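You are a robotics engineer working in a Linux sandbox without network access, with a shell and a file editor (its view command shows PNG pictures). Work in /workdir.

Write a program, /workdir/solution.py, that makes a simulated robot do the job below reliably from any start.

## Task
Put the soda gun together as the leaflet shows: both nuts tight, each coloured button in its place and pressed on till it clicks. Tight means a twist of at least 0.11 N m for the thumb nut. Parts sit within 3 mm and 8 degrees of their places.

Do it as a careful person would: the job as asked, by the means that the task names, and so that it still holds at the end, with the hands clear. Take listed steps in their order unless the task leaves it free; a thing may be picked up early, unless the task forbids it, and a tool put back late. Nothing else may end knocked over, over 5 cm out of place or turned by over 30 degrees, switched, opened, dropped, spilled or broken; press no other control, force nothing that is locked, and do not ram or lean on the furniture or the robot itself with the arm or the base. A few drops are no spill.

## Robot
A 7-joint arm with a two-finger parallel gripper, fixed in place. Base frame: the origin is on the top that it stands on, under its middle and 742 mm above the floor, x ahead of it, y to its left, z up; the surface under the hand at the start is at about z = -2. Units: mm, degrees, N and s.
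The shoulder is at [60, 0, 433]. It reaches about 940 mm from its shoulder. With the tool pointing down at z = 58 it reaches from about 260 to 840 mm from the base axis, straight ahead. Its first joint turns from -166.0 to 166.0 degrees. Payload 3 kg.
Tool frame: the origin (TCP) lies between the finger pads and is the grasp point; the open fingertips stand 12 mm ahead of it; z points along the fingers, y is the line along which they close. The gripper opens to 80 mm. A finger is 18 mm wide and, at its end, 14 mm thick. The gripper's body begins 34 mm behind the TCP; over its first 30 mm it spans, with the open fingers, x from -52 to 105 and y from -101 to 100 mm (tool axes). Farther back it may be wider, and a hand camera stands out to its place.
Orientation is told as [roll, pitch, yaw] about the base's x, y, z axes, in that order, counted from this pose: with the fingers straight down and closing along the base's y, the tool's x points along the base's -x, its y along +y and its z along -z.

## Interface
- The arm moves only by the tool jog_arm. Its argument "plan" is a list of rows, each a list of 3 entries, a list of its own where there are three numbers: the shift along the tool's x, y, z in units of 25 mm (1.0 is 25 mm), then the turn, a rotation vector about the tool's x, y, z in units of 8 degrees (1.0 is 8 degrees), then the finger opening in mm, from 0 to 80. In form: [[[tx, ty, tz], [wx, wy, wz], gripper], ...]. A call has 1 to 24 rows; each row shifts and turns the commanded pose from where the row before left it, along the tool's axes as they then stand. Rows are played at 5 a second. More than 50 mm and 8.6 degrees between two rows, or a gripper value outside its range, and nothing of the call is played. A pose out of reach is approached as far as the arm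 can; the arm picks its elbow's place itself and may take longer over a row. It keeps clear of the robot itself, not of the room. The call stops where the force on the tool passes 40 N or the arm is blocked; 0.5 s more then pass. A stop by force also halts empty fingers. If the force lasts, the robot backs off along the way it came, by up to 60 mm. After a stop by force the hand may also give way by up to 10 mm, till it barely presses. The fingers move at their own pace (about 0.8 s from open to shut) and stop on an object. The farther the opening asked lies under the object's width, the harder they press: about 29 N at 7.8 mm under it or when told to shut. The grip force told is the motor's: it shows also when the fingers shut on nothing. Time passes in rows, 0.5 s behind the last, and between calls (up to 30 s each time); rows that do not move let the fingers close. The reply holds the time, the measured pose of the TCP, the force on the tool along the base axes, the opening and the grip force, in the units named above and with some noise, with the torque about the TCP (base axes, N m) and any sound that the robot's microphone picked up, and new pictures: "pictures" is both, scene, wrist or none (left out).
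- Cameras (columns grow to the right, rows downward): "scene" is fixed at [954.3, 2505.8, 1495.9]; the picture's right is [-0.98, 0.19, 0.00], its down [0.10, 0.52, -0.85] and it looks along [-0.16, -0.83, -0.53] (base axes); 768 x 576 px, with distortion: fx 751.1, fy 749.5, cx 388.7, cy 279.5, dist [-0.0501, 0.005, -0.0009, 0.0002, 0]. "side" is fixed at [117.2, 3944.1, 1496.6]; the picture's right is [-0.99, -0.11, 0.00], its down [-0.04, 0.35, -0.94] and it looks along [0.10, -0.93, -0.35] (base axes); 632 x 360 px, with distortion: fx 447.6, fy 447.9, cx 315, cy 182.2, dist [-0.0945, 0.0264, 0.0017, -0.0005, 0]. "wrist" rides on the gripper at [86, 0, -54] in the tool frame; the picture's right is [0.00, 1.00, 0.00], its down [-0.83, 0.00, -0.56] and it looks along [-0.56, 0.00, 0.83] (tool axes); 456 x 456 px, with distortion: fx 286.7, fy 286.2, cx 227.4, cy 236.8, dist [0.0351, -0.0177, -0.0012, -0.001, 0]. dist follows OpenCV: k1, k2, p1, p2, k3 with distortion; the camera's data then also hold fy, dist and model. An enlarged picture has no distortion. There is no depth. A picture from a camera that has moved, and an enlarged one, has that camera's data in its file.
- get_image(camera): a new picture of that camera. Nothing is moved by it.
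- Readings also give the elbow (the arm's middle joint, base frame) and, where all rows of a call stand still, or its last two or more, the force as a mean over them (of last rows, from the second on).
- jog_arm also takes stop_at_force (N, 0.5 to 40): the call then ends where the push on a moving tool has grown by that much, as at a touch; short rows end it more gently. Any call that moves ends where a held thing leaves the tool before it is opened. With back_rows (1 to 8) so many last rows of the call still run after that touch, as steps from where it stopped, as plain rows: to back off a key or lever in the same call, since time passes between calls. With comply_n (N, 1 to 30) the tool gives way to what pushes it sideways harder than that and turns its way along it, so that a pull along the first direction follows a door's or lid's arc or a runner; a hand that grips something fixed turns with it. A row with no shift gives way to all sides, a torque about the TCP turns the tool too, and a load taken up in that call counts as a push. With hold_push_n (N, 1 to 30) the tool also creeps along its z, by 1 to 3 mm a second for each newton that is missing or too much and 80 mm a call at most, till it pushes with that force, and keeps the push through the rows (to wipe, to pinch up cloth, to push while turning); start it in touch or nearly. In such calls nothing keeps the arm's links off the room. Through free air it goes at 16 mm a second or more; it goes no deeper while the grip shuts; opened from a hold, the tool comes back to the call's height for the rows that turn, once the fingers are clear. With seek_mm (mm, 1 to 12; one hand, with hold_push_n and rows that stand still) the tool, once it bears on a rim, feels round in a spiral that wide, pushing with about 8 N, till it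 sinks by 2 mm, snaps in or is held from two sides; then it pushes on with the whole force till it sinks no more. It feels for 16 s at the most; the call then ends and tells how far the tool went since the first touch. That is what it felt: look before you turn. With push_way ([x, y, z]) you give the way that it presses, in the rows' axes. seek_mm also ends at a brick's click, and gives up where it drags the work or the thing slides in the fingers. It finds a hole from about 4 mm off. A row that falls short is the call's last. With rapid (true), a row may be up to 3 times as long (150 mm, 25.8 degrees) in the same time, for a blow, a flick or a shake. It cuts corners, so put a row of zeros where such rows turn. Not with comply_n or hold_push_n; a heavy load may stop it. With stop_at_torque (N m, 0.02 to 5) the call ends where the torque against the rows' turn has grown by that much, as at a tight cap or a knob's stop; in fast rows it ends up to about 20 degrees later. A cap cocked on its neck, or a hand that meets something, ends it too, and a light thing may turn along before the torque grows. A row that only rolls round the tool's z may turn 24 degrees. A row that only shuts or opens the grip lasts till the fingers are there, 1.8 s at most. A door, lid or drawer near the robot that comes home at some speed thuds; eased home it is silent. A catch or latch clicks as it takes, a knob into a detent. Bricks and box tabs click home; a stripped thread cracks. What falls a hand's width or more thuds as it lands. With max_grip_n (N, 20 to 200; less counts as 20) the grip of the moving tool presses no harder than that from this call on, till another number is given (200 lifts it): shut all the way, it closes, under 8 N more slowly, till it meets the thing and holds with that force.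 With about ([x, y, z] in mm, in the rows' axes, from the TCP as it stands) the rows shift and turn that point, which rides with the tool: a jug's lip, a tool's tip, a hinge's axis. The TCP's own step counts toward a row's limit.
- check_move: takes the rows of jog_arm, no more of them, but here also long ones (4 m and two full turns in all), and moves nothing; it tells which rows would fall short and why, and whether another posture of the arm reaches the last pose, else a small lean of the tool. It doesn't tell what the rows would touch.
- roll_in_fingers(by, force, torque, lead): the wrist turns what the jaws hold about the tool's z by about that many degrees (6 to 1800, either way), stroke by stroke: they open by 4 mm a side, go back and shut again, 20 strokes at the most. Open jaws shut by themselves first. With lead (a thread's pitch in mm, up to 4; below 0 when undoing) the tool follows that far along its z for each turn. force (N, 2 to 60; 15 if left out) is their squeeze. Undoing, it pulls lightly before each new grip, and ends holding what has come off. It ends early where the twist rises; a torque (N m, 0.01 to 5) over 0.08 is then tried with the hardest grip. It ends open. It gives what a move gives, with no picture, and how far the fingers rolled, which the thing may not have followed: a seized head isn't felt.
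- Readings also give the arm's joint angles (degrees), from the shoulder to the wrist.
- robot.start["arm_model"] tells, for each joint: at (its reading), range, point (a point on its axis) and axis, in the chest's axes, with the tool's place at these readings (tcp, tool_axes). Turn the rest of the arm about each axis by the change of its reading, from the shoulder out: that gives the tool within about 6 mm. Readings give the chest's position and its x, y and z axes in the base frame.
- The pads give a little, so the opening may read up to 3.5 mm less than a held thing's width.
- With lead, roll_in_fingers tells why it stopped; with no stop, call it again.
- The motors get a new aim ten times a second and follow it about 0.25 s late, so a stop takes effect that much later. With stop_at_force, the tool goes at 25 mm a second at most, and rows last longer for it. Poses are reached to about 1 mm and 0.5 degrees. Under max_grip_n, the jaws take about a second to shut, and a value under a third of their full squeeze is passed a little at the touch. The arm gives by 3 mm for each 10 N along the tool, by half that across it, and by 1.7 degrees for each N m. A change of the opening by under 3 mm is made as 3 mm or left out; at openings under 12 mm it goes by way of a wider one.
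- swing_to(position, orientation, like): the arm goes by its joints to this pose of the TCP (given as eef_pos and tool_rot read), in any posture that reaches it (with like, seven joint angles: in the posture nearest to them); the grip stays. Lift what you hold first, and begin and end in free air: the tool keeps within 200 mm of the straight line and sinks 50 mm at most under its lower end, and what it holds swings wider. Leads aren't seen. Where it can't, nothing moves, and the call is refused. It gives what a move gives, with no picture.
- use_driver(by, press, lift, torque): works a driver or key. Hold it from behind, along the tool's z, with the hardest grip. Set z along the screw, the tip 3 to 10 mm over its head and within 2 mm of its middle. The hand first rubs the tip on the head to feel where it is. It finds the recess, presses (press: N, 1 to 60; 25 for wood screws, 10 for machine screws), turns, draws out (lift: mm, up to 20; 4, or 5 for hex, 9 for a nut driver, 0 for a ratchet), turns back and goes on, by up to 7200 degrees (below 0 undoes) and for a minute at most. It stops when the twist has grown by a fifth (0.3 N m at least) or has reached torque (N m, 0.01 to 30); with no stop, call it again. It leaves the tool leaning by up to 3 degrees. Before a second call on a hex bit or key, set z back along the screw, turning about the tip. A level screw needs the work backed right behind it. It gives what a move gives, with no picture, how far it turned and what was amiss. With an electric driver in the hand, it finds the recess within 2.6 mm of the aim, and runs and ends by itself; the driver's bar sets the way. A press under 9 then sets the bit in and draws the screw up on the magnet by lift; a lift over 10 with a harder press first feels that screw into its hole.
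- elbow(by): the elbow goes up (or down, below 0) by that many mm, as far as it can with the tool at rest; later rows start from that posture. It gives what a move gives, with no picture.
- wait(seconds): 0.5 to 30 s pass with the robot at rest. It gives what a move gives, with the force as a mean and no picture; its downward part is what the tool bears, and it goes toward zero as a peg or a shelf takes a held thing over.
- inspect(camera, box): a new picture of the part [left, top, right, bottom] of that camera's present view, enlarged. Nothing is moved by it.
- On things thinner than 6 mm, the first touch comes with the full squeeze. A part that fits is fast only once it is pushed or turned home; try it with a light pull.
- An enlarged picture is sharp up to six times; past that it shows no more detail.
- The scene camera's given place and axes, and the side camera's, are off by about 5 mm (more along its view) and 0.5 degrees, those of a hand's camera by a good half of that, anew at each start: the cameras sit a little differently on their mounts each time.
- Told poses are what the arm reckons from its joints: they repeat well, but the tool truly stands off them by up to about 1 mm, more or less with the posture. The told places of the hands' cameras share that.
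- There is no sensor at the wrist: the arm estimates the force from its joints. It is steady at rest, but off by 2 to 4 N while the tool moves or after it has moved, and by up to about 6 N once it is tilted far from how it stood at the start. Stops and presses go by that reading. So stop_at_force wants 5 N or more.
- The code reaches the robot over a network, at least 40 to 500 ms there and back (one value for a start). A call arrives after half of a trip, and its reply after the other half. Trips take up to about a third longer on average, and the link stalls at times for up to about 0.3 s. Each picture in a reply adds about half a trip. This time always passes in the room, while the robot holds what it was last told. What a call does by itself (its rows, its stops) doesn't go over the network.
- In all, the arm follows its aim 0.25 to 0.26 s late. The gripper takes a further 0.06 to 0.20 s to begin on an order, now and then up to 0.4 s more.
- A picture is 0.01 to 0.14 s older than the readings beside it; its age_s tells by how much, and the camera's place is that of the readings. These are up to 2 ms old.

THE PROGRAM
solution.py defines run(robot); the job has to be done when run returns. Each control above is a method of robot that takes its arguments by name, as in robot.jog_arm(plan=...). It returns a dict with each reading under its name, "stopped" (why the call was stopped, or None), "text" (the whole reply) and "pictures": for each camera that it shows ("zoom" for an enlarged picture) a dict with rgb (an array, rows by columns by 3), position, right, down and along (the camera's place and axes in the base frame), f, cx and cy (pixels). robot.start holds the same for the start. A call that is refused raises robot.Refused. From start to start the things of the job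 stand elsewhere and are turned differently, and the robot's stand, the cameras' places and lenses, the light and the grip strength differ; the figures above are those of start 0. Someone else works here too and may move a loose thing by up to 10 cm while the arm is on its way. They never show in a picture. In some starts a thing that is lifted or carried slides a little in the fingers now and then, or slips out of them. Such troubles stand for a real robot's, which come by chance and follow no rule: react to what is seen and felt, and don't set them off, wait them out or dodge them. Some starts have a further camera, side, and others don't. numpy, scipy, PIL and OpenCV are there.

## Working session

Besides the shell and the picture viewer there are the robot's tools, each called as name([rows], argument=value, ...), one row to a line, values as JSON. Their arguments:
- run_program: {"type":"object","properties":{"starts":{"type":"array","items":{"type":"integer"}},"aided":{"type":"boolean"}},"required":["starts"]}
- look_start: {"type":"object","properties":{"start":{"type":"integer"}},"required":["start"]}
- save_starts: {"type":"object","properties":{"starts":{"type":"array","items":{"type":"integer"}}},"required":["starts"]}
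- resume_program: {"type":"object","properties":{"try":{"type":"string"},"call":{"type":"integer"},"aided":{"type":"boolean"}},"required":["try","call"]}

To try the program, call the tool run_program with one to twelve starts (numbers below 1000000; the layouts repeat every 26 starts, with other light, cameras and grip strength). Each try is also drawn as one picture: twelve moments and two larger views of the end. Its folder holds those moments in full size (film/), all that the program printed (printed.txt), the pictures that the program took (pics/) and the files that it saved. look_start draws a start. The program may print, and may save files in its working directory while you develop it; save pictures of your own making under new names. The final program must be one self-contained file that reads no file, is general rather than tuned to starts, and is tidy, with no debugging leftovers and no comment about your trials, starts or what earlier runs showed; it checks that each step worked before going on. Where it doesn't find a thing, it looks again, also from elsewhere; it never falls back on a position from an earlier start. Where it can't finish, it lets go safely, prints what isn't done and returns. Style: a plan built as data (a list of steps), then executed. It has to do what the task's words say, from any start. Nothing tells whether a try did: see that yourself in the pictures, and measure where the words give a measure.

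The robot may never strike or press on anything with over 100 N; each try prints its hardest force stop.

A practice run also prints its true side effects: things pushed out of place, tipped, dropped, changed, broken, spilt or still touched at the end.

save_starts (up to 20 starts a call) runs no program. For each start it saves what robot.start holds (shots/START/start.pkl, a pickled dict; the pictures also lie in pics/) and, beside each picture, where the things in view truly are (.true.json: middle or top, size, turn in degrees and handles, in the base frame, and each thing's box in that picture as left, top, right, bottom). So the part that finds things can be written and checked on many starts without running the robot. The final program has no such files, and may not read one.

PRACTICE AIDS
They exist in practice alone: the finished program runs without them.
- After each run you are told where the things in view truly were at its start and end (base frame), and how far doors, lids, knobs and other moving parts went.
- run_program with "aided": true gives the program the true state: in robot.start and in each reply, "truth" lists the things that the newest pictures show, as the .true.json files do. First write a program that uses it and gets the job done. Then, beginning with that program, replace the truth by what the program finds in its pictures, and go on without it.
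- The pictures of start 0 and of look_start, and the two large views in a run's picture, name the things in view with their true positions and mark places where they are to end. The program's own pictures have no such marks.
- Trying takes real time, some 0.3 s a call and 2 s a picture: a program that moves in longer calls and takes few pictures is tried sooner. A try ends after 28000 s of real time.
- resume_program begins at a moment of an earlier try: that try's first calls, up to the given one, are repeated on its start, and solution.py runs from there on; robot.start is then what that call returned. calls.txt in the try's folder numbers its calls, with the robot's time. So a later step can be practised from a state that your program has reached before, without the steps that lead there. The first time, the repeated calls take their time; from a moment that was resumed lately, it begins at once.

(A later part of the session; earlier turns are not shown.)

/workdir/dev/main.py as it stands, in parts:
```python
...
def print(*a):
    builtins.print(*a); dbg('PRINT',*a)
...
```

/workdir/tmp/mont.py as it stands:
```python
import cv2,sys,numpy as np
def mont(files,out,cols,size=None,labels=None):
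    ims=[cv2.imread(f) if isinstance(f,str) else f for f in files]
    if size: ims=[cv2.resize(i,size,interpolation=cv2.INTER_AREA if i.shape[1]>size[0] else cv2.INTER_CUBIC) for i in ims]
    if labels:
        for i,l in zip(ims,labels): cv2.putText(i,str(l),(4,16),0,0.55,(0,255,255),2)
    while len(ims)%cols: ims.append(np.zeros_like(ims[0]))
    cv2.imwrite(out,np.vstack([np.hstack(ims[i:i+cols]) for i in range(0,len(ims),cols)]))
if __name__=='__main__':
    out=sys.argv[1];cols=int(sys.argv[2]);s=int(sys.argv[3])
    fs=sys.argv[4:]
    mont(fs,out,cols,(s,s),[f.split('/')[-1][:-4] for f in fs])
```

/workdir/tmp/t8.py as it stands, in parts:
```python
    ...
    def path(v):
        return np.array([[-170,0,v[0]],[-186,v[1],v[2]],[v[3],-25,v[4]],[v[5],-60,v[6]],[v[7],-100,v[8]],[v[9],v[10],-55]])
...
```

run_program(starts=[428,429,430,431,432,433,434,435,436,437,438,439])

```text
start 428: the program ran to its end; ended at 1385 s after 719 calls; force stops 0; side effects: none; picture: runs/038_start428/film.png
truly, at the start (base frame, mm): valve middle [351.0, -421.0, 8.0], turned 20.0 degrees; valve middle [148.0, -621.0, 8.0], turned -151.0 degrees; valve middle [303.0, -411.0, 8.0], turned -153.0 degrees; valve middle [65.0, -595.0, 8.0], turned 38.0 degrees; valve middle [344.0, -526.0, 8.0], turned -126.0 degrees; valve middle [188.0, -428.0, 11.0], turned -102.0 degrees; button plate middle [195.0, -710.0, 8.0], turned 157.0 degrees; thumb nut middle [9.0, -469.0, 0.0], turned 54.0 degrees; thumb nut middle [59.0, -501.0, 0.0], turned 100.0 degrees; red button middle [3.0, -305.0, -3.0], turned -41.0 degrees; yellow button middle [252.0, -317.0, -3.0], turned 1.0 degrees; white button middle [49.0, -288.0, -3.0], turned -27.0 degrees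; orange button middle [153.0, -293.0, -3.0], turned -65.0 degrees; green button middle [218.0, -373.0, -3.0], turned -153.0 degrees; blue button middle [18.0, -540.0, -3.0], turned -95.0 degrees
truly, at the end (base frame, mm): 
The soda gun is put together.

start 429: the program ran to its end; ended at 1356 s after 718 calls; force stops 0; side effects: none; picture: runs/038_start429/film.png
truly, at the start (base frame, mm): valve middle [846.0, 149.0, 16.0], turned -2.0 degrees; valve middle [800.0, 183.0, 16.0], turned 130.0 degrees; valve middle [860.0, 203.0, 16.0], turned -124.0 degrees; valve middle [540.0, 372.0, 16.0], turned -158.0 degrees; valve middle [747.0, 44.0, 16.0], turned -110.0 degrees; valve middle [644.0, 217.0, 16.0], turned 163.0 degrees; button plate middle [681.0, 121.0, 14.0], turned 164.0 degrees; thumb nut middle [576.0, 176.0, 8.0], turned 9.0 degrees; white button middle [417.0, 191.0, 5.0], turned 150.0 degrees; leaflet middle [482.0, -78.0, 121.0], turned 172.0 degrees; plate rest middle [681.0, 121.0, 5.0], turned 164.0 degrees
truly, at the end (base frame, mm): valve middle [582.0, 260.0, 68.0], turned 14.0 degrees; valve middle [609.0, 261.0, 68.0], turned 141.0 degrees; valve middle [555.0, 260.0, 68.0], turned 72.0 degrees; valve middle [582.0, 286.0, 68.0], turned 96.0 degrees; valve middle [609.0, 286.0, 68.0], turned -107.0 degrees; valve middle [555.0, 286.0, 68.0], turned 179.0 degrees; button plate middle [582.0, 273.0, 71.0], turned -179.0 degrees; thumb nut middle [526.0, 273.0, 84.0], turned -66.0 degrees; thumb nut middle [638.0, 273.0, 84.0], turned -177.0 degrees; red button middle [609.0, 286.0, 85.0], turned 70.0 degrees; yellow button middle [609.0, 261.0, 85.0], turned 67.0 degrees; white button middle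 [582.0, 286.0, 85.0], turned -25.0 degrees; orange button middle [582.0, 260.0, 85.0], turned -108.0 degrees; green button middle [555.0, 286.0, 85.0], turned -166.0 degrees; blue button middle [555.0, 260.0, 85.0], turned -177.0 degrees; plate rest middle [681.0, 121.0, 5.0], turned 164.0 degrees
The soda gun is put together.

start 430: the program ran to its end; ended at 1425 s after 717 calls; force stops 0; side effects: none; picture: runs/038_start430/film.png
truly, at the start (base frame, mm): valve middle [779.0, 364.0, 18.0], turned 72.0 degrees; valve middle [597.0, 94.0, 18.0], turned -122.0 degrees; valve middle [570.0, 392.0, 18.0], turned -114.0 degrees; valve middle [365.0, 122.0, 18.0], turned 130.0 degrees; valve middle [617.0, 403.0, 18.0], turned 133.0 degrees; valve middle [662.0, 118.0, 18.0], turned 2.0 degrees; button plate middle [543.0, 166.0, 16.0], turned 174.0 degrees; thumb nut middle [432.0, 395.0, 9.0], turned 99.0 degrees; thumb nut middle [189.0, 460.0, 9.0], turned 102.0 degrees; red button middle [316.0, 404.0, 6.0], turned -166.0 degrees; yellow button middle [186.0, 110.0, 6.0], turned 93.0 degrees; white button middle [420.0, 76.0, 6.0], turned -10.0 degrees; orange button middle [116.0, 394.0, 6.0], turned 102.0 degrees; green button middle [349.0, 157.0, 6.0], turned 168.0 degrees; blue button middle [407.0, 114.0, 6.0], turned 2.0 degrees
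truly, at the end (base frame, mm): 
The soda gun is put together.

start 431: the program ran to its end; ended at 1375 s after 780 calls; force stops 0; side effects: none; picture: runs/038_start431/film.png
truly, at the start (base frame, mm): valve middle [586.0, 469.0, 8.0], turned 142.0 degrees; valve middle [766.0, 435.0, 8.0], turned 42.0 degrees; valve middle [805.0, 301.0, 8.0], turned -116.0 degrees; valve middle [527.0, 66.0, 8.0], turned -70.0 degrees; valve middle [516.0, 322.0, 11.0], turned 27.0 degrees; valve middle [615.0, 304.0, -3.0], turned -46.0 degrees; button plate middle [694.0, 239.0, 7.0], turned -130.0 degrees; thumb nut middle [501.0, 16.0, 0.0], turned 103.0 degrees; thumb nut middle [631.0, 108.0, 0.0], turned 64.0 degrees; red button middle [371.0, 262.0, -3.0], turned -176.0 degrees; yellow button middle [492.0, 95.0, -3.0], turned 113.0 degrees; white button middle [316.0, 196.0, -3.0], turned -126.0 degrees; orange button middle [541.0, 126.0, -3.0], turned 53.0 degrees; green button middle [393.0, 311.0, -3.0], turned -67.0 degrees; blue button middle [201.0, -20.0, -3.0], turned -128.0 degrees; plate rest middle [694.0, 239.0, -3.0], turned -130.0 degrees
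truly, at the end (base frame, mm): 
put in valve 6: stopped in row 5: the held thing left the tool; the commanded pose is now the measured one
put on the button plate: stopped in row 6: the held thing left the tool; the commanded pose is now the measured one
The soda gun is put together.

start 432: the program ran to its end; ended at 1380 s after 729 calls; force stops 0; side effects: none; picture: runs/038_start432/film.png
truly, at the start (base frame, mm): valve middle [442.0, 250.0, 20.0], turned -2.0 degrees; valve middle [533.0, 330.0, 17.0], turned -42.0 degrees; valve middle [775.0, 350.0, 17.0], turned -83.0 degrees; valve middle [453.0, 366.0, 17.0], turned 138.0 degrees; valve middle [502.0, 524.0, 17.0], turned -11.0 degrees; valve middle [599.0, 135.0, 17.0], turned 37.0 degrees; button plate middle [676.0, 230.0, 15.0], turned -110.0 degrees; thumb nut middle [472.0, 66.0, 8.0], turned -132.0 degrees; thumb nut middle [522.0, 138.0, 8.0], turned 75.0 degrees; red button middle [584.0, 13.0, 5.0], turned -40.0 degrees; yellow button middle [259.0, 174.0, 5.0], turned -46.0 degrees; white button middle [382.0, -91.0, 5.0], turned -131.0 degrees; orange button middle [454.0, -2.0, 5.0], turned 144.0 degrees; green button middle [333.0, 287.0, 5.0], turned -73.0 degrees; blue button middle [560.0, 62.0, 5.0], turned 163.0 degrees; leaflet middle [748.0, -11.0, 139.0], turned -129.0 degrees
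truly, at the end (base frame, mm): valve middle [434.0, 184.0, 69.0], turned -53.0 degrees; button plate middle [462.0, 196.0, 72.0], turned -131.0 degrees; thumb nut middle [498.0, 238.0, 84.0], turned 173.0 degrees; thumb nut middle [425.0, 153.0, 84.0], turned -39.0 degrees; red button middle [469.0, 224.0, 86.0], turned 177.0 degrees; yellow button middle [489.0, 208.0, 86.0], turned -11.0 degrees; white button middle [452.0, 204.0, 86.0], turned 123.0 degrees; orange button middle [471.0, 187.0, 86.0], turned -31.0 degrees; green button middle [434.0, 184.0, 86.0], turned 22.0 degrees; blue button middle [454.0, 166.0, 86.0], turned -3.0 degrees; leaflet middle [748.0, -11.0, 139.0], turned -129.0 degrees; plate rest middle [676.0, 230.0, 6.0], turned -110.0 degrees; valve stand middle [615.0, 363.0, 6.0], turned -128.0 degrees
The soda gun is put together.

start 433: the program ran to its end; ended at 3318 s after 1936 calls; force stops 0; side effects: none; picture: runs/038_start433/film.png
truly, at the start (base frame, mm): valve middle [536.0, 552.0, 9.0], turned 21.0 degrees; valve middle [601.0, 206.0, 9.0], turned 143.0 degrees; valve middle [418.0, 238.0, 12.0], turned 0.0 degrees; valve middle [613.0, 152.0, 9.0], turned 6.0 degrees; valve middle [376.0, 401.0, 9.0], turned -50.0 degrees; valve middle [505.0, 221.0, 12.0], turned -89.0 degrees; button plate middle [733.0, 320.0, 8.0], turned -146.0 degrees; thumb nut middle [466.0, 418.0, 1.0], turned 146.0 degrees; thumb nut middle [407.0, 82.0, 1.0], turned -45.0 degrees; red button middle [384.0, -8.0, -2.0], turned -26.0 degrees; yellow button middle [469.0, 117.0, -2.0], turned 64.0 degrees; white button middle [523.0, 4.0, -2.0], turned -174.0 degrees; orange button middle [242.0, 322.0, -2.0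], turned -166.0 degrees; green button middle [330.0, 123.0, -2.0], turned -31.0 degrees; blue button middle [437.0, 356.0, -2.0], turned 47.0 degrees
truly, at the end (base frame, mm): valve middle [558.0, 309.0, 61.0], turned 15.0 degrees; valve middle [523.0, 268.0, 61.0], turned 126.0 degrees; valve middle [538.0, 326.0, 61.0], turned -74.0 degrees; valve middle [540.0, 288.0, 61.0], turned -67.0 degrees; valve middle [504.0, 284.0, 61.0], turned -31.0 degrees; button plate middle [536.0, 301.0, 82.0], turned -133.0 degrees; thumb nut middle [466.0, 418.0, 1.0], turned 146.0 degrees; thumb nut middle [407.0, 82.0, 1.0], turned -45.0 degrees; red button middle [384.0, -8.0, -2.0], turned -26.0 degrees; yellow button middle [469.0, 117.0, -2.0], turned 64.0 degrees; white button middle [523.0, 4.0, -2.0], turned -174.0 degrees; orange button middle [242.0, 322.0, -2.0], turned -166.0 degrees; green button middle [330.0, 123.0, -2.0], turned -31.0 degrees; blue button middle [437.0, 356.0, -2.0], turned 47.0 degrees; plate rest middle [733.0, 320.0, -2.0], turned -146.0 degrees; valve stand middle [670.0, 480.0, -2.0], turned -130.0 degrees
put in valve 6: the valve does not sit well in the fingers
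put on the button plate: the held thing left the tool; the commanded pose is now the measured one
put on the button plate: the button plate was not found
put on the button plate: the button plate was not found
put on the button plate: the button plate was not found
put on the button plate: the button plate was not found
put on the button plate: the button plate was not found
put on the button plate: the button plate was not found
put on the button plate: the button plate was not found
put on the button plate: the button plate was not found
put on the button plate: the button plate was not found
put on the button plate: the button plate was not found
put on the button plate: the button plate was not found
Not done: put on the button plate; put on thumb nut 1; run down thumb nut 1; tighten thumb nut 1; put on thumb nut 2; run down thumb nut 2; tighten thumb nut 2; put on the yellow button; press the yellow button home; put on the orange button; press the orange button home; put on the blue button; press the blue button home; put on the red button; press the red button home; put on the white button; press the white button home; put on the green button; press the green button home; take the hand away

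start 434: the program ran to its end; ended at 1705 s after 875 calls; force stops 0; side effects: none; picture: runs/038_start434/film.png
truly, at the start (base frame, mm): valve middle [757.0, 337.0, 15.0], turned 113.0 degrees; valve middle [645.0, 500.0, 15.0], turned -175.0 degrees; valve middle [486.0, 324.0, 15.0], turned -29.0 degrees; valve middle [493.0, 447.0, 15.0], turned 151.0 degrees; valve middle [554.0, 420.0, 15.0], turned -84.0 degrees; valve middle [481.0, 232.0, 18.0], turned -104.0 degrees; button plate middle [642.0, 102.0, 13.0], turned -122.0 degrees; thumb nut middle [351.0, 241.0, 6.0], turned -78.0 degrees; thumb nut middle [224.0, 42.0, 6.0], turned 155.0 degrees; red button middle [470.0, -27.0, 3.0], turned 83.0 degrees; yellow button middle [357.0, 173.0, 3.0], turned -171.0 degrees; orange button middle [347.0, -242.0, 3.0], turned 31.0 degrees; green button middle [237.0, 185.0, 3.0], turned -117.0 degrees; blue button middle [504.0, -61.0, 3.0], turned 87.0 degrees; leaflet middle [760.0, -55.0, 122.0], turned -121.0 degrees; plate rest middle [642.0, 102.0, 3.0], turned -122.0 degrees
truly, at the end (base frame, mm): valve middle [495.0, 159.0, 67.0], turned 138.0 degrees; valve middle [513.0, 180.0, 67.0], turned 27.0 degrees; valve middle [476.0, 176.0, 67.0], turned 5.0 degrees; valve middle [478.0, 139.0, 67.0], turned 38.0 degrees; valve middle [493.0, 197.0, 67.0], turned -85.0 degrees; valve middle [458.0, 156.0, 67.0], turned 128.0 degrees; button plate middle [486.0, 168.0, 70.0], turned -131.0 degrees; thumb nut middle [449.0, 125.0, 82.0], turned -33.0 degrees; thumb nut middle [522.0, 210.0, 82.0], turned -143.0 degrees; red button middle [493.0, 197.0, 83.0], turned 77.0 degrees; yellow button middle [513.0, 180.0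, 83.0], turned -36.0 degrees; white button middle [476.0, 176.0, 83.0], turned -152.0 degrees; orange button middle [495.0, 159.0, 83.0], turned 32.0 degrees; green button middle [458.0, 156.0, 83.0], turned -151.0 degrees; blue button middle [478.0, 139.0, 83.0], turned -39.0 degrees; plate rest middle [642.0, 102.0, 3.0], turned -122.0 degrees
put in valve 3: stopped in row 6: the held thing left the tool; the commanded pose is now the measured one
put on thumb nut 1: stopped in row 6: the held thing left the tool; the commanded pose is now the measured one
put on thumb nut 1: no clear way was found
put on the green button: no clear way was found
The soda gun is put together.

start 435: the program ran to its end; ended at 1617 s after 830 calls; force stops 0; side effects: none; picture: runs/038_start435/film.png
truly, at the start (base frame, mm): valve middle [405.0, 380.0, 11.0], turned 121.0 degrees; valve middle [387.0, 449.0, 11.0], turned -90.0 degrees; valve middle [296.0, 504.0, 14.0], turned -46.0 degrees; valve middle [349.0, 490.0, 11.0], turned 155.0 degrees; button plate middle [389.0, 615.0, 10.0], turned -65.0 degrees; thumb nut middle [438.0, 324.0, 2.0], turned -160.0 degrees; thumb nut middle [259.0, 235.0, 2.0], turned -88.0 degrees; red button middle [272.0, 106.0, -1.0], turned 157.0 degrees; orange button middle [349.0, 87.0, -1.0], turned 127.0 degrees; green button middle [433.0, 159.0, -1.0], turned 81.0 degrees; blue button middle [298.0, 162.0, -1.0], turned -92.0 degrees; leaflet middle [624.0, 515.0, 131.0], turned -96.0 degrees; plate rest middle [389.0, 615.0, 0.0], turned -65.0 degrees
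truly, at the end (base frame, mm): valve middle [248.0, 501.0, 63.0], turned -15.0 degrees; valve middle [274.0, 498.0, 63.0], turned 60.0 degrees; button plate middle [258.0, 472.0, 66.0], turned -96.0 degrees; thumb nut middle [264.0, 528.0, 78.0], turned -138.0 degrees; thumb nut middle [253.0, 417.0, 78.0], turned -110.0 degrees; red button middle [248.0, 501.0, 79.0], turned -180.0 degrees; yellow button middle [274.0, 498.0, 79.0], turned -89.0 degrees; white button middle [245.0, 472.0, 80.0], turned -170.0 degrees; orange button middle [271.0, 471.0, 79.0], turned 123.0 degrees; green button middle [243.0, 447.0, 79.0], turned 51.0 degrees; blue button middle [269.0, 444.0, 79.0], turned -36.0 degrees; plate rest middle [389.0, 615.0, 0.0], turned -65.0 degrees; leaflet middle [624.0, 515.0, 131.0], turned -96.0 degrees; valve stand middle [270.0, 702.0, 0.0], turned -96.0 degrees
put on the blue button: the held thing left the tool; the commanded pose is now the measured one
put on the blue button: the button had to be drawn clear first
put on the blue button: no clear way was found
put on the blue button: no clear way was found
The soda gun is put together.

start 436: the program ran to its end; ended at 1644 s after 825 calls; force stops 0; side effects: none; picture: runs/038_start436/film.png
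truly, at the start (base frame, mm): valve middle [166.0, 692.0, 10.0], turned 70.0 degrees; valve middle [434.0, 663.0, 10.0], turned 98.0 degrees; valve middle [448.0, 713.0, 10.0], turned -48.0 degrees; valve middle [165.0, 389.0, 10.0], turned -174.0 degrees; valve middle [198.0, 670.0, 10.0], turned -180.0 degrees; valve middle [403.0, 704.0, 10.0], turned -71.0 degrees; button plate middle [454.0, 529.0, 9.0], turned -65.0 degrees; thumb nut middle [141.0, 436.0, 1.0], turned -81.0 degrees; thumb nut middle [308.0, 195.0, 1.0], turned -2.0 degrees; red button middle [329.0, 133.0, -2.0], turned -76.0 degrees; white button middle [418.0, 424.0, -2.0], turned 38.0 degrees; orange button middle [227.0, 244.0, -2.0], turned 63.0 degrees; green button middle [470.0, 286.0, -2.0], turned 160.0 degrees; blue button middle [377.0, 358.0, -2.0], turned -70.0 degrees; plate rest middle [454.0, 529.0, -1.0], turned -65.0 degrees; leaflet middle [639.0, 500.0, 122.0], turned -102.0 degrees
truly, at the end (base frame, mm): 
put in valve 5: stopped in row 6: the held thing left the tool; the commanded pose is now the measured one
put in valve 5: no clear way was found
put in valve 5: the held thing left the tool; the commanded pose is now the measured one
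The soda gun is put together.

start 437: the program ran to its end; ended at 2782 s after 1682 calls; force stops 0; side effects: gun valve on the floor; picture: runs/038_start437/film.png
truly, at the start (base frame, mm): valve middle [865.0, 77.0, 10.0], turned -86.0 degrees; valve middle [564.0, 346.0, 10.0], turned 63.0 degrees; valve middle [723.0, 166.0, 10.0], turned 168.0 degrees; valve middle [567.0, 313.0, -2.0], turned -174.0 degrees; valve middle [623.0, 42.0, 10.0], turned 144.0 degrees; valve middle [672.0, 346.0, 10.0], turned 41.0 degrees; button plate middle [727.0, 80.0, 9.0], turned 156.0 degrees; thumb nut middle [402.0, 335.0, 2.0], turned 132.0 degrees; thumb nut middle [481.0, 396.0, 2.0], turned 34.0 degrees; red button middle [523.0, 121.0, -1.0], turned 97.0 degrees; yellow button middle [342.0, 153.0, -1.0], turned -13.0 degrees; white button middle [568.0, 55.0, -1.0], turned 5.0 degrees; orange button middle [482.0, 317.0, -1.0], turned -71.0 degrees; green button middle [336.0, 102.0, -1.0], turned 62.0 degrees; blue button middle [487.0, 44.0, -1.0], turned 159.0 degrees
truly, at the end (base frame, mm): 
put in valve 6: the held thing left the tool; the commanded pose is now the measured one
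put in valve 6: the valve was not found
put in valve 6: the valve was not found
put in valve 6: the valve was not found
put in valve 6: the valve was not found
put in valve 6: the valve was not found
put in valve 6: the valve was not found
put in valve 6: the valve was not found
put in valve 6: the valve was not found
put in valve 6: the valve was not found
put in valve 6: the valve was not found
put in valve 6: the valve was not found
Not done: put in valve 6; put on the button plate; put on thumb nut 1; run down thumb nut 1; tighten thumb nut 1; put on thumb nut 2; run down thumb nut 2; tighten thumb nut 2; put on the yellow button; press the yellow button home; put on the orange button; press the orange button home; put on the blue button; press the blue button home; put on the red button; press the red button home; put on the white button; press the white button home; put on the green button; press the green button home; take the hand away

start 438: the program ran to its end; ended at 1301 s after 721 calls; force stops 0; side effects: none; picture: runs/038_start438/film.png
truly, at the start (base frame, mm): valve middle [574.0, -365.0, 16.0], turned 173.0 degrees; valve middle [392.0, -375.0, 16.0], turned -151.0 degrees; valve middle [441.0, -321.0, 16.0], turned 78.0 degrees; valve middle [539.0, -384.0, 16.0], turned -25.0 degrees; valve middle [864.0, -268.0, 16.0], turned 36.0 degrees; button plate middle [679.0, -331.0, 14.0], turned -173.0 degrees; thumb nut middle [481.0, -347.0, 7.0], turned -143.0 degrees; thumb nut middle [313.0, -379.0, 7.0], turned -124.0 degrees; red button middle [139.0, -304.0, 4.0], turned 66.0 degrees; yellow button middle [223.0, -102.0, 4.0], turned 47.0 degrees; white button middle [197.0, -254.0, 4.0], turned -76.0 degrees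; orange button middle [539.0, -335.0, 4.0], turned 176.0 degrees; green button middle [219.0, -54.0, 4.0], turned 111.0 degrees; blue button middle [501.0, -404.0, 4.0], turned -153.0 degrees; leaflet middle [522.0, -580.0, 136.0], turned -177.0 degrees
truly, at the end (base frame, mm): button plate middle [498.0, -240.0, 71.0], turned 180.0 degrees; thumb nut middle [554.0, -240.0, 83.0], turned 166.0 degrees; thumb nut middle [442.0, -240.0, 83.0], turned -137.0 degrees; red button middle [525.0, -227.0, 85.0], turned 61.0 degrees; yellow button middle [525.0, -253.0, 85.0], turned 131.0 degrees; white button middle [498.0, -227.0, 85.0], turned 19.0 degrees; orange button middle [498.0, -253.0, 85.0], turned 101.0 degrees; green button middle [471.0, -227.0, 85.0], turned 164.0 degrees; blue button middle [471.0, -253.0, 85.0], turned -148.0 degrees; valve stand middle [728.0, -231.0, 5.0], turned 180.0 degrees; plate rest middle [679.0, -331.0, 4.0], turned -173.0 degrees
The soda gun is put together.

start 439: the program ran to its end; ended at 1495 s after 764 calls; force stops 0; side effects: none; picture: runs/038_start439/film.png
truly, at the start (base frame, mm): valve middle [782.0, 441.0, 10.0], turned -25.0 degrees; valve middle [528.0, 490.0, 10.0], turned 121.0 degrees; valve middle [488.0, 383.0, 13.0], turned -2.0 degrees; valve middle [506.0, 535.0, 10.0], turned -98.0 degrees; valve middle [613.0, 350.0, -2.0], turned 40.0 degrees; valve middle [433.0, 450.0, 10.0], turned -121.0 degrees; button plate middle [710.0, 368.0, 9.0], turned -103.0 degrees; thumb nut middle [509.0, 231.0, 1.0], turned -114.0 degrees; thumb nut middle [647.0, 225.0, 1.0], turned -50.0 degrees; red button middle [336.0, 202.0, -2.0], turned 47.0 degrees; yellow button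 middle [606.0, 267.0, -2.0], turned 102.0 degrees; white button middle [404.0, 70.0, -2.0], turned -160.0 degrees; orange button middle [643.0, 161.0, -2.0], turned -21.0 degrees; green button middle [179.0, 156.0, -2.0], turned 25.0 degrees; blue button middle [350.0, 14.0, -2.0], turned 116.0 degrees; leaflet middle [793.0, 128.0, 129.0], turned -128.0 degrees
truly, at the end (base frame, mm): valve middle [530.0, 346.0, 62.0], turned -110.0 degrees; button plate middle [503.0, 334.0, 65.0], turned -130.0 degrees; thumb nut middle [466.0, 291.0, 77.0], turned -74.0 degrees; thumb nut middle [538.0, 377.0, 77.0], turned -21.0 degrees; red button middle [509.0, 363.0, 79.0], turned 73.0 degrees; yellow button middle [530.0, 346.0, 79.0], turned -148.0 degrees; white button middle [492.0, 342.0, 79.0], turned 124.0 degrees; orange button middle [513.0, 326.0, 79.0], turned 24.0 degrees; green button middle [475.0, 322.0, 79.0], turned 125.0 degrees; blue button middle [495.0, 305.0, 79.0], turned 111.0 degrees; valve stand middle [642.0, 517.0, -1.0], turned -130.0 degrees; plate rest middle [710.0, 368.0, -1.0], turned -103.0 degrees
put on the yellow button: the button is no longer where it was
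The soda gun is put together.
```

```bash
cd /workdir; ls runs/038_start437 runs/038_start437/film; ls runs/038_start437/pics | grep png | tr '\n' ' ' | head -c 1500; echo; awk '{printf "%s:%s:%s ", $1,$2,substr($4,1,5)}' runs/038_start437/calls.txt | tr ' ' '\n' | sed -n 300,380p | tr '\n' ' '
```

```text
runs/038_start437:
calls.txt
film
film.png
pics
printed.txt
solution.py

runs/038_start437/film:
00_0s.png
01_51s.png
02_140s.png
03_254s.png
04_393s.png
05_609s.png
06_952s.png
07_1173s.png
08_1448s.png
09_1787s.png
10_2456s.png
11_2782s.png
000_scene.png 000_side.png 000_wrist.png 005_zoom.png 008_zoom.png 012_zoom.png 016_zoom.png 019_zoom.png 023_zoom.png 027_zoom.png 030_zoom.png 034_zoom.png 038_zoom.png 041_zoom.png 046_zoom.png 050_zoom.png 054_zoom.png 058_zoom.png 062_zoom.png 065_zoom.png 069_zoom.png 073_zoom.png 077_zoom.png 080_zoom.png 084_zoom.png 087_zoom.png 091_zoom.png 095_zoom.png 098_zoom.png 1000_zoom.png 1003_zoom.png 1006_zoom.png 1009_zoom.png 1012_zoom.png 1015_zoom.png 1018_zoom.png 1021_zoom.png 1024_zoom.png 1027_zoom.png 102_zoom.png 1030_zoom.png 1035_zoom.png 1038_zoom.png 1041_zoom.png 1044_zoom.png 1048_zoom.png 1051_zoom.png 1054_zoom.png 1057_zoom.png 105_zoom.png 1060_zoom.png 1063_zoom.png 1066_zoom.png 1069_zoom.png 1072_zoom.png 1075_zoom.png 1078_zoom.png 1081_zoom.png 1084_zoom.png 1087_zoom.png 1090_zoom.png 1093_zoom.png 1096_zoom.png 1099_zoom.png 109_zoom.png 1103_zoom.png 1106_zoom.png 1109_zoom.png 1112_zoom.png 1115_zoom.png 1118_zoom.png 1121_zoom.png 1124_zoom.png 1127_zoom.png 112_zoom.png 1130_zoom.png 1133_zoom.png 1136_zoom.png 1139_zoom.png 1142_zoom.png 1145_zoom.png 1148_zoom.png 1153_zoom.png 1156_zoom.png 1159_zoom.png 1162_zoom.png 1165_zoom.png 1168_zoom.png 1171_zoom.png 1174_zoom.png 1177_zoom.png 117_zoom.png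 1180_zoom.png 1183_zoom.png 1186_zoom.png 1189_zoom.png 1192_zoom.png 1195_zoom.png 1198_zoom.png 1201_zoom.png 1204_zoom.png 1207_zoom.png 120_zoom.png 1210_zoom.png 1213_zoom.png 1217_zoom.png 1220_zoom.png 1223_zoom.png 1227_zoom.png 1230_zo
300:476.8:swing 301:479.9:swing 302:480.2:check 303:481.4:wait 304:481.7:inspe 305:483.8:jog_a 306:485.0:jog_a 307:488.2:jog_a 308:489.5:jog_a 309:491.3:jog_a 310:492.6:wait 311:492.8:inspe 312:495.3:jog_a 313:496.8:swing 314:497.1:check 315:498.3:wait 316:498.6:inspe 317:500.5:jog_a 318:503.3:jog_a 319:504.7:jog_a 320:506.3:jog_a 321:508.2:jog_a 322:510.3:swing 323:510.5:check 324:511.8:wait 325:512.1:inspe 326:514.2:jog_a 327:515.4:jog_a 328:518.6:jog_a 329:520.0:jog_a 330:521.7:jog_a 331:523.0:wait 332:523.2:inspe 333:525.3:jog_a 334:526.7:swing 335:530.2:swing 336:533.8:swing 337:535.0:swing 338:535.3:check 339:536.6:wait 340:536.9:inspe 341:538.8:jog_a 342:541.6:jog_a 343:543.0:jog_a 344:544.6:jog_a 345:546.5:jog_a 346:548.1:swing 347:550.1:swing 348:551.3:jog_a 349:553.3:jog_a 350:555.0:swing 351:557.3:swing 352:558.4:swing 353:559.6:wait 354:559.9:inspe 355:561.1:swing 356:567.4:swing 357:568.7:wait 358:568.9:inspe 359:576.0:swing 360:577.3:wait 361:577.5:inspe 362:584.0:swing 363:585.2:wait 364:585.5:inspe 365:595.2:swing 366:596.5:wait 367:596.8:inspe 368:604.2:swing 369:605.5:wait 370:605.8:inspe 371:608.8:swing 372:610.8:swing 373:612.1:wait 374:612.4:inspe 375:615.7:swing 376:616.9:wait 377:617.2:inspe 378:619.6:swing 379:620.9:wait 380:621.1:inspe 
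```

View /workdir/runs/038_start433/film.png

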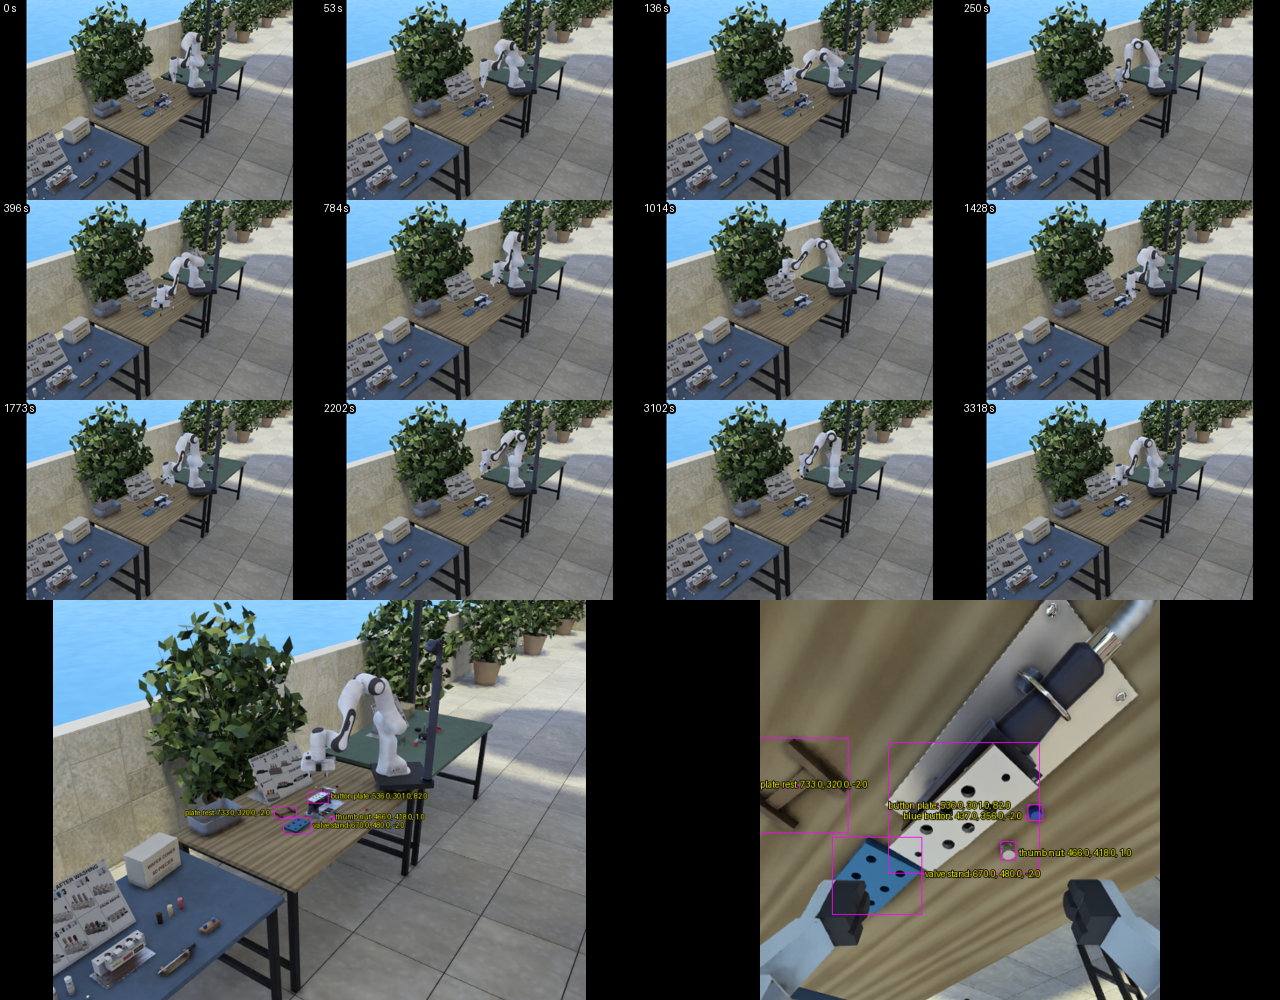

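View /workdir/runs/038_start437/film.png

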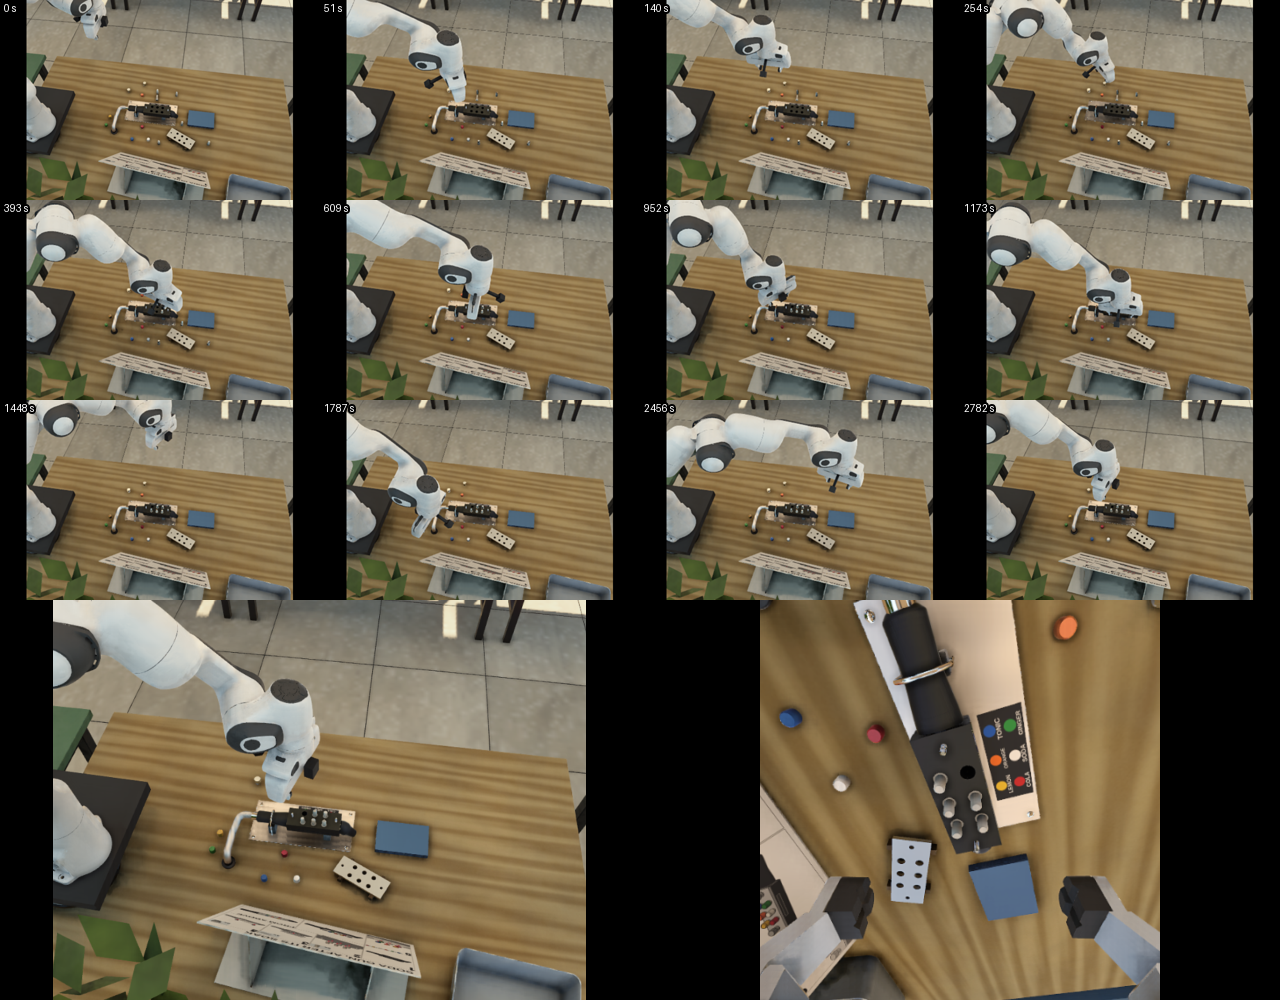

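```bash
cd /workdir && cat > solution.py <<'E'
def run(robot):
    r = robot.start
    print(r["t"], r["eef_pos"], r["tool_rot"], r["joint angles"], r["text"][-200:])
    for i in range(14):
        r = robot.get_image(camera="scene")
        print(r.get("t"), [t["centre"] for t in r["truth"] if t["name"] == "valve" and t["centre"][2] < 50])
E
awk '{printf "%s:%s:%s ", $1,$2,substr($4,1,5)}' runs/038_start433/calls.txt | tr ' ' '\n' | sed -n 365,440p | tr '\n' ' '; grep -h -A14 "held thing left" runs/02[5-9]_*/dbg.txt runs/03[0-6]_*/dbg.txt | grep -c "#.*held thing left"
```

```text
365:514.2:wait 366:514.3:inspe 367:516.0:jog_a 368:518.7:jog_a 369:519.8:jog_a 370:521.6:jog_a 371:523.4:jog_a 372:524.5:swing 373:528.1:swing 374:528.3:check 375:529.4:wait 376:529.5:inspe 377:531.4:jog_a 378:532.4:jog_a 379:535.5:jog_a 380:536.7:jog_a 381:538.3:jog_a 382:539.4:wait 383:539.5:inspe 384:541.8:jog_a 385:568.2:swing 386:568.4:check 387:569.5:wait 388:569.6:inspe 389:571.3:jog_a 390:574.4:jog_a 391:575.6:jog_a 392:577.0:jog_a 393:578.8:jog_a 394:580.2:swing 395:583.5:swing 396:586.8:swing 397:587.7:swing 398:587.8:check 399:588.9:wait 400:589.0:inspe 401:590.3:jog_a 402:591.5:wait 403:591.6:inspe 404:592.8:swing 405:599.2:swing 406:600.5:swing 407:600.6:check 408:602.2:jog_a 409:603.2:jog_a 410:606.1:jog_a 411:607.5:jog_a 412:609.3:jog_a 413:611.4:jog_a 414:613.1:swing 415:614.3:wait 416:614.4:inspe 417:617.0:swing 418:618.2:wait 419:618.3:inspe 420:620.3:swing 421:620.5:check 422:621.6:wait 423:621.7:inspe 424:623.4:jog_a 425:626.3:jog_a 426:627.3:jog_a 427:628.7:jog_a 428:630.5:jog_a 429:633.0:swing 430:633.1:check 431:634.2:wait 432:634.3:inspe 433:637.0:jog_a 434:638.1:jog_a 435:641.1:jog_a 436:642.3:jog_a 437:643.9:jog_a 438:645.0:wait 439:645.1:inspe 440:646.9:jog_a 28
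```

resume_program(try="038_start437", call=347, aided=true)

```text
start 437: the program ran to its end; ended at 556 s after 14 calls; force stops 0; side effects: gun valve on the floor; picture: runs/039_start437/film.png
truly, at the start (base frame, mm): valve middle [865.0, 77.0, 10.0], turned -86.0 degrees; valve middle [564.0, 346.0, 10.0], turned 63.0 degrees; valve middle [723.0, 166.0, 10.0], turned 168.0 degrees; valve middle [567.0, 313.0, -2.0], turned -174.0 degrees; valve middle [623.0, 42.0, 10.0], turned 144.0 degrees; valve middle [672.0, 346.0, 10.0], turned 41.0 degrees; button plate middle [727.0, 80.0, 9.0], turned 156.0 degrees; thumb nut middle [402.0, 335.0, 2.0], turned 132.0 degrees; thumb nut middle [481.0, 396.0, 2.0], turned 34.0 degrees; red button middle [523.0, 121.0, -1.0], turned 97.0 degrees; yellow button middle [342.0, 153.0, -1.0], turned -13.0 degrees; white button middle [568.0, 55.0, -1.0], turned 5.0 degrees; orange button middle [482.0, 317.0, -1.0], turned -71.0 degrees; green button middle [336.0, 102.0, -1.0], turned 62.0 degrees; blue button middle [487.0, 44.0, -1.0], turned 159.0 degrees
truly, at the end (base frame, mm): 
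550.1 [545.8, 257.7, 158.3] [-23.1, -13.6, -41.0] [73.8, 45.4, -43.0, 111.0, 14.0, 54.5, 68.5] 
chest position: [0.2, -0.2, 433.1]
chest axes: [[1.0, -0.0002, 0.0], [0.0002, 1.0, 0.0], [0.0, 0.0, 1.0]]
heard: thud
stopped: the held thing left the tool; the commanded pose is now the measured one
None [[323.0, 498.0, -1.0]]
None [[296.0, 549.0, -2.0]]
None [[282.0, 613.0, -735.0]]
None [[251.0, 677.0, -706.0]]
None [[208.0, 733.0, -729.0]]
None [[216.0, 721.0, -740.0]]
None [[217.0, 720.0, -741.0]]
None [[217.0, 720.0, -741.0]]
None [[217.0, 720.0, -741.0]]
None [[217.0, 720.0, -741.0]]
None [[217.0, 720.0, -741.0]]
None [[217.0, 720.0, -741.0]]
None [[217.0, 720.0, -741.0]]
None [[217.0, 720.0, -741.0]]
```

```bash
cd /workdir && cat > tmp/slips.py <<'E'
exec(open('/workdir/tmp/off.py').read())
import re,os
pat=re.compile(r'#(\d+) ([\d.]+) (\w+).*? \[([-\d.]+), ([-\d.]+), ([-\d.]+)\] \[([-\d.]+), ([-\d.]+), ([-\d.]+)\] F')
for run in sorted(glob.glob('runs/0[123]*')):
    if not os.path.exists(run+'/dbg.txt'): continue
    L=open(run+'/dbg.txt').read().splitlines()
    for i,l in enumerate(L):
        if 'held thing left' in l and pat.search(l):
            m=pat.search(l); p=np.array(m.groups()[3:6],float)
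            g=[j for j in range(i) if re.search(r'jog2 g0 ',L[j]) and pat.search(L[j])]
            if not g: continue
            g=pat.search(L[g[-1]]); p0=np.array(g.groups()[3:6],float)
            nxt=[pat.search(x) for x in L[i+4:] if re.search(r'jog2 g0 ',x) and pat.search(x) and not re.search(r' w 0\.',x)][:1]
            step=[x for x in L[:i] if x.startswith('STEP')][-1][5:28]
            q=np.array(nxt[0].groups()[3:6],float) if nxt else p*np.nan
            print(run[5:],step,m.group(3),'calls',int(m.group(1))-int(g.group(1)),'dt %.1f'%(float(m.group(2))-float(g.group(2))),'from grip',(p-p0).round(),'travel %.0f'%norm((q-p)[:2]))
E
python3 tmp/slips.py; cat runs/037_start222/printed.txt | cut -c1-90 | head -12
```

```text
dict_keys(['stopped', 'text', 't', 'eef_pos', 'tool_rot', 'ft_force', 'torque', 'width', '
1215.3 [304.2, 28.1, 403.2] [23.1, 13.2, 53.1] [-1.0, 0.6, 1.1] [-0.02, -0.22, -0.29] [1.2
1216.2 [307.5, 19.3, 401.3] [23.7, 11.3, 54.2] [-3.1, 0.7, 1.2] [-0.05, -0.32, -0.23] [0.9
1217.1 [310.2, 9.7, 399.6] [24.1, 9.9, 54.8] [-2.7, 2.9, -1.3] [-0.3, -0.23, -0.18] [-2.4,
1217.9 [312.2, 1.4, 397.7] [24.5, 8.6, 55.9] [-2.4, 2.1, 0.8] [-0.15, -0.37, -0.21] [-5.7,
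1218.8 [314.4, -7.9, 396.6] [24.8, 6.9, 56.7] [-2.6, 0.7, 1.1] [-0.12, -0.33, -0.16] [-6.0
1219.7 [315.8, -17.4, 394.9] [24.8, 5.0, 57.8] [-1.3, 0.7, 0.0] [-0.06, -0.1, -0.21] [-11.
1220.5 [317.3, -26.0, 393.2] [24.8, 3.3, 58.7] [-0.7, 0.9, -0.4] [-0.11, -0.09, -0.11] [-1
1221.4 [317.9, -36.0, 391.5] [24.8, 1.7, 59.7] [-1.2, 2.1, -1.6] [-0.16, -0.05, -0.13] [-1
1222.2 [318.6, -45.8, 389.4] [24.5, 0.3, 60.6] [-1.1, 0.3, -0.7] [-0.02, -0.1, -0.08] [-15
1223.1 [318.6, -54.9, 388.1] [24.4, -1.3, 61.5] [-2.0, 2.3, -1.8] [-0.2, -0.29, -0.18] [-1
1224.0 [318.6, -65.0, 386.4] [24.1, -2.7, 62.6] [-1.8, 0.6, 1.1] [-0.14, -0.19, -0.24] [-2Traceback (most recent call last):
  File "/workdir/tmp/slips.py", line 14, in <module>
    step=[x for x in L[:i] if x.startswith('STEP')][-1][5:28]
         ~~~~~~~~~~~~~~~~~~~~~~~~~~~~~~~~~~~~~~~~~~^^^^
IndexError: list index out of range
```

```bash
cd /workdir && sed -i "s/step=\[x for x in L\[:i\] if x.startswith('STEP')\]\[-1\]\[5:28\]/step=(['']+[x for x in L[:i] if x.startswith('STEP')])[-1][5:28]/" tmp/slips.py && python3 tmp/slips.py
```

```text
016_start0  jog19 calls 9 dt 38.7 from grip [ -2.  -2. -76.] travel nan
025_start0  jog2 calls 1 dt 1.1 from grip [0. 1. 8.] travel nan
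026_start10 put in valve 6 call 334 swing_to calls 3 dt 4.8 from grip [-56.  -6. 102.] travel 75
027_start134 put on the button plate jog6 calls 1 dt 1.9 from grip [ 0. -1. 55.] travel nan
027_start141 put in valve 1 call 44  swing_to calls 2 dt 3.4 from grip [ 49. -47.  82.] travel 180
027_start154 put on thumb nut 2 call jog6 calls 1 dt 2.3 from grip [-0. -1. 55.] travel 45
028_start158 put on the yellow butto jog6 calls 1 dt 1.5 from grip [-0. -0. 47.] travel 16
028_start158 put on the green button jog6 calls 1 dt 2.1 from grip [-0.  0. 55.] travel 40
028_start169 put in valve 5 call 317 jog6 calls 1 dt 1.8 from grip [ 0.  0. 54.] travel 187
029_start158 put on thumb nut 2 call jog6 calls 1 dt 2.0 from grip [-1.  0. 55.] travel 2
029_start158 put on the blue button  swing_to calls 2 dt 3.6 from grip [42. -1. 71.] travel 96
029_start195 put on the button plate jog6 calls 1 dt 1.5 from grip [ 0. -0. 37.] travel nan
031_start213 put on the button plate swing_to calls 2 dt 3.2 from grip [-34.   2.  68.] travel nan
031_start214 put in valve 5 call 484 jog6 calls 1 dt 1.7 from grip [11. 20. 48.] travel 2
032_start141 put on the button plate jog6 calls 1 dt 1.7 from grip [-0.  0. 54.] travel 0
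032_start217 put on thumb nut 1 call swing_to calls 2 dt 3.5 from grip [ -46. -140.  120.] travel 127
032_start217 put on thumb nut 2 call jog6 calls 1 dt 1.6 from grip [-0.  1. 44.] travel 28
032_start217 put on the green button swing_to calls 3 dt 5.0 from grip [  36. -108.  101.] travel 71
034_start325 put on the red button c swing_to calls 3 dt 6.0 from grip [195. 101. 112.] travel 47
034_start325 put on the green button swing_to calls 2 dt 3.4 from grip [66. 21. 60.] travel 31
034_start328 put on the button plate swing_to calls 2 dt 4.0 from grip [-136.  -14.   96.] travel 68
034_start331 put on the button plate jog6 calls 1 dt 2.1 from grip [-0.  1. 55.] travel 1
034_start331 put on the orange butto jog6 calls 1 dt 1.5 from grip [ 0. -0. 41.] travel 5
034_start333 put in valve 3 call 278 jog6 calls 1 dt 2.2 from grip [ 0.  0. 55.] travel 159
036_start213 put in valve 3 call 303 swing_to calls 2 dt 3.5 from grip [  6.   3. 163.] travel 118
036_start342 put on the button plate jog6 calls 1 dt 1.7 from grip [ 0. -0. 39.] travel 1
036_start342 put on thumb nut 2 call jog6 calls 1 dt 1.9 from grip [-0. -0. 41.] travel 1
036_start342 put on thumb nut 2 call swing_to calls 2 dt 3.8 from grip [62. 32. 60.] travel 52
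036_start353 put on the button plate jog6 calls 1 dt 1.9 from grip [ 1. -0. 44.] travel 1
```

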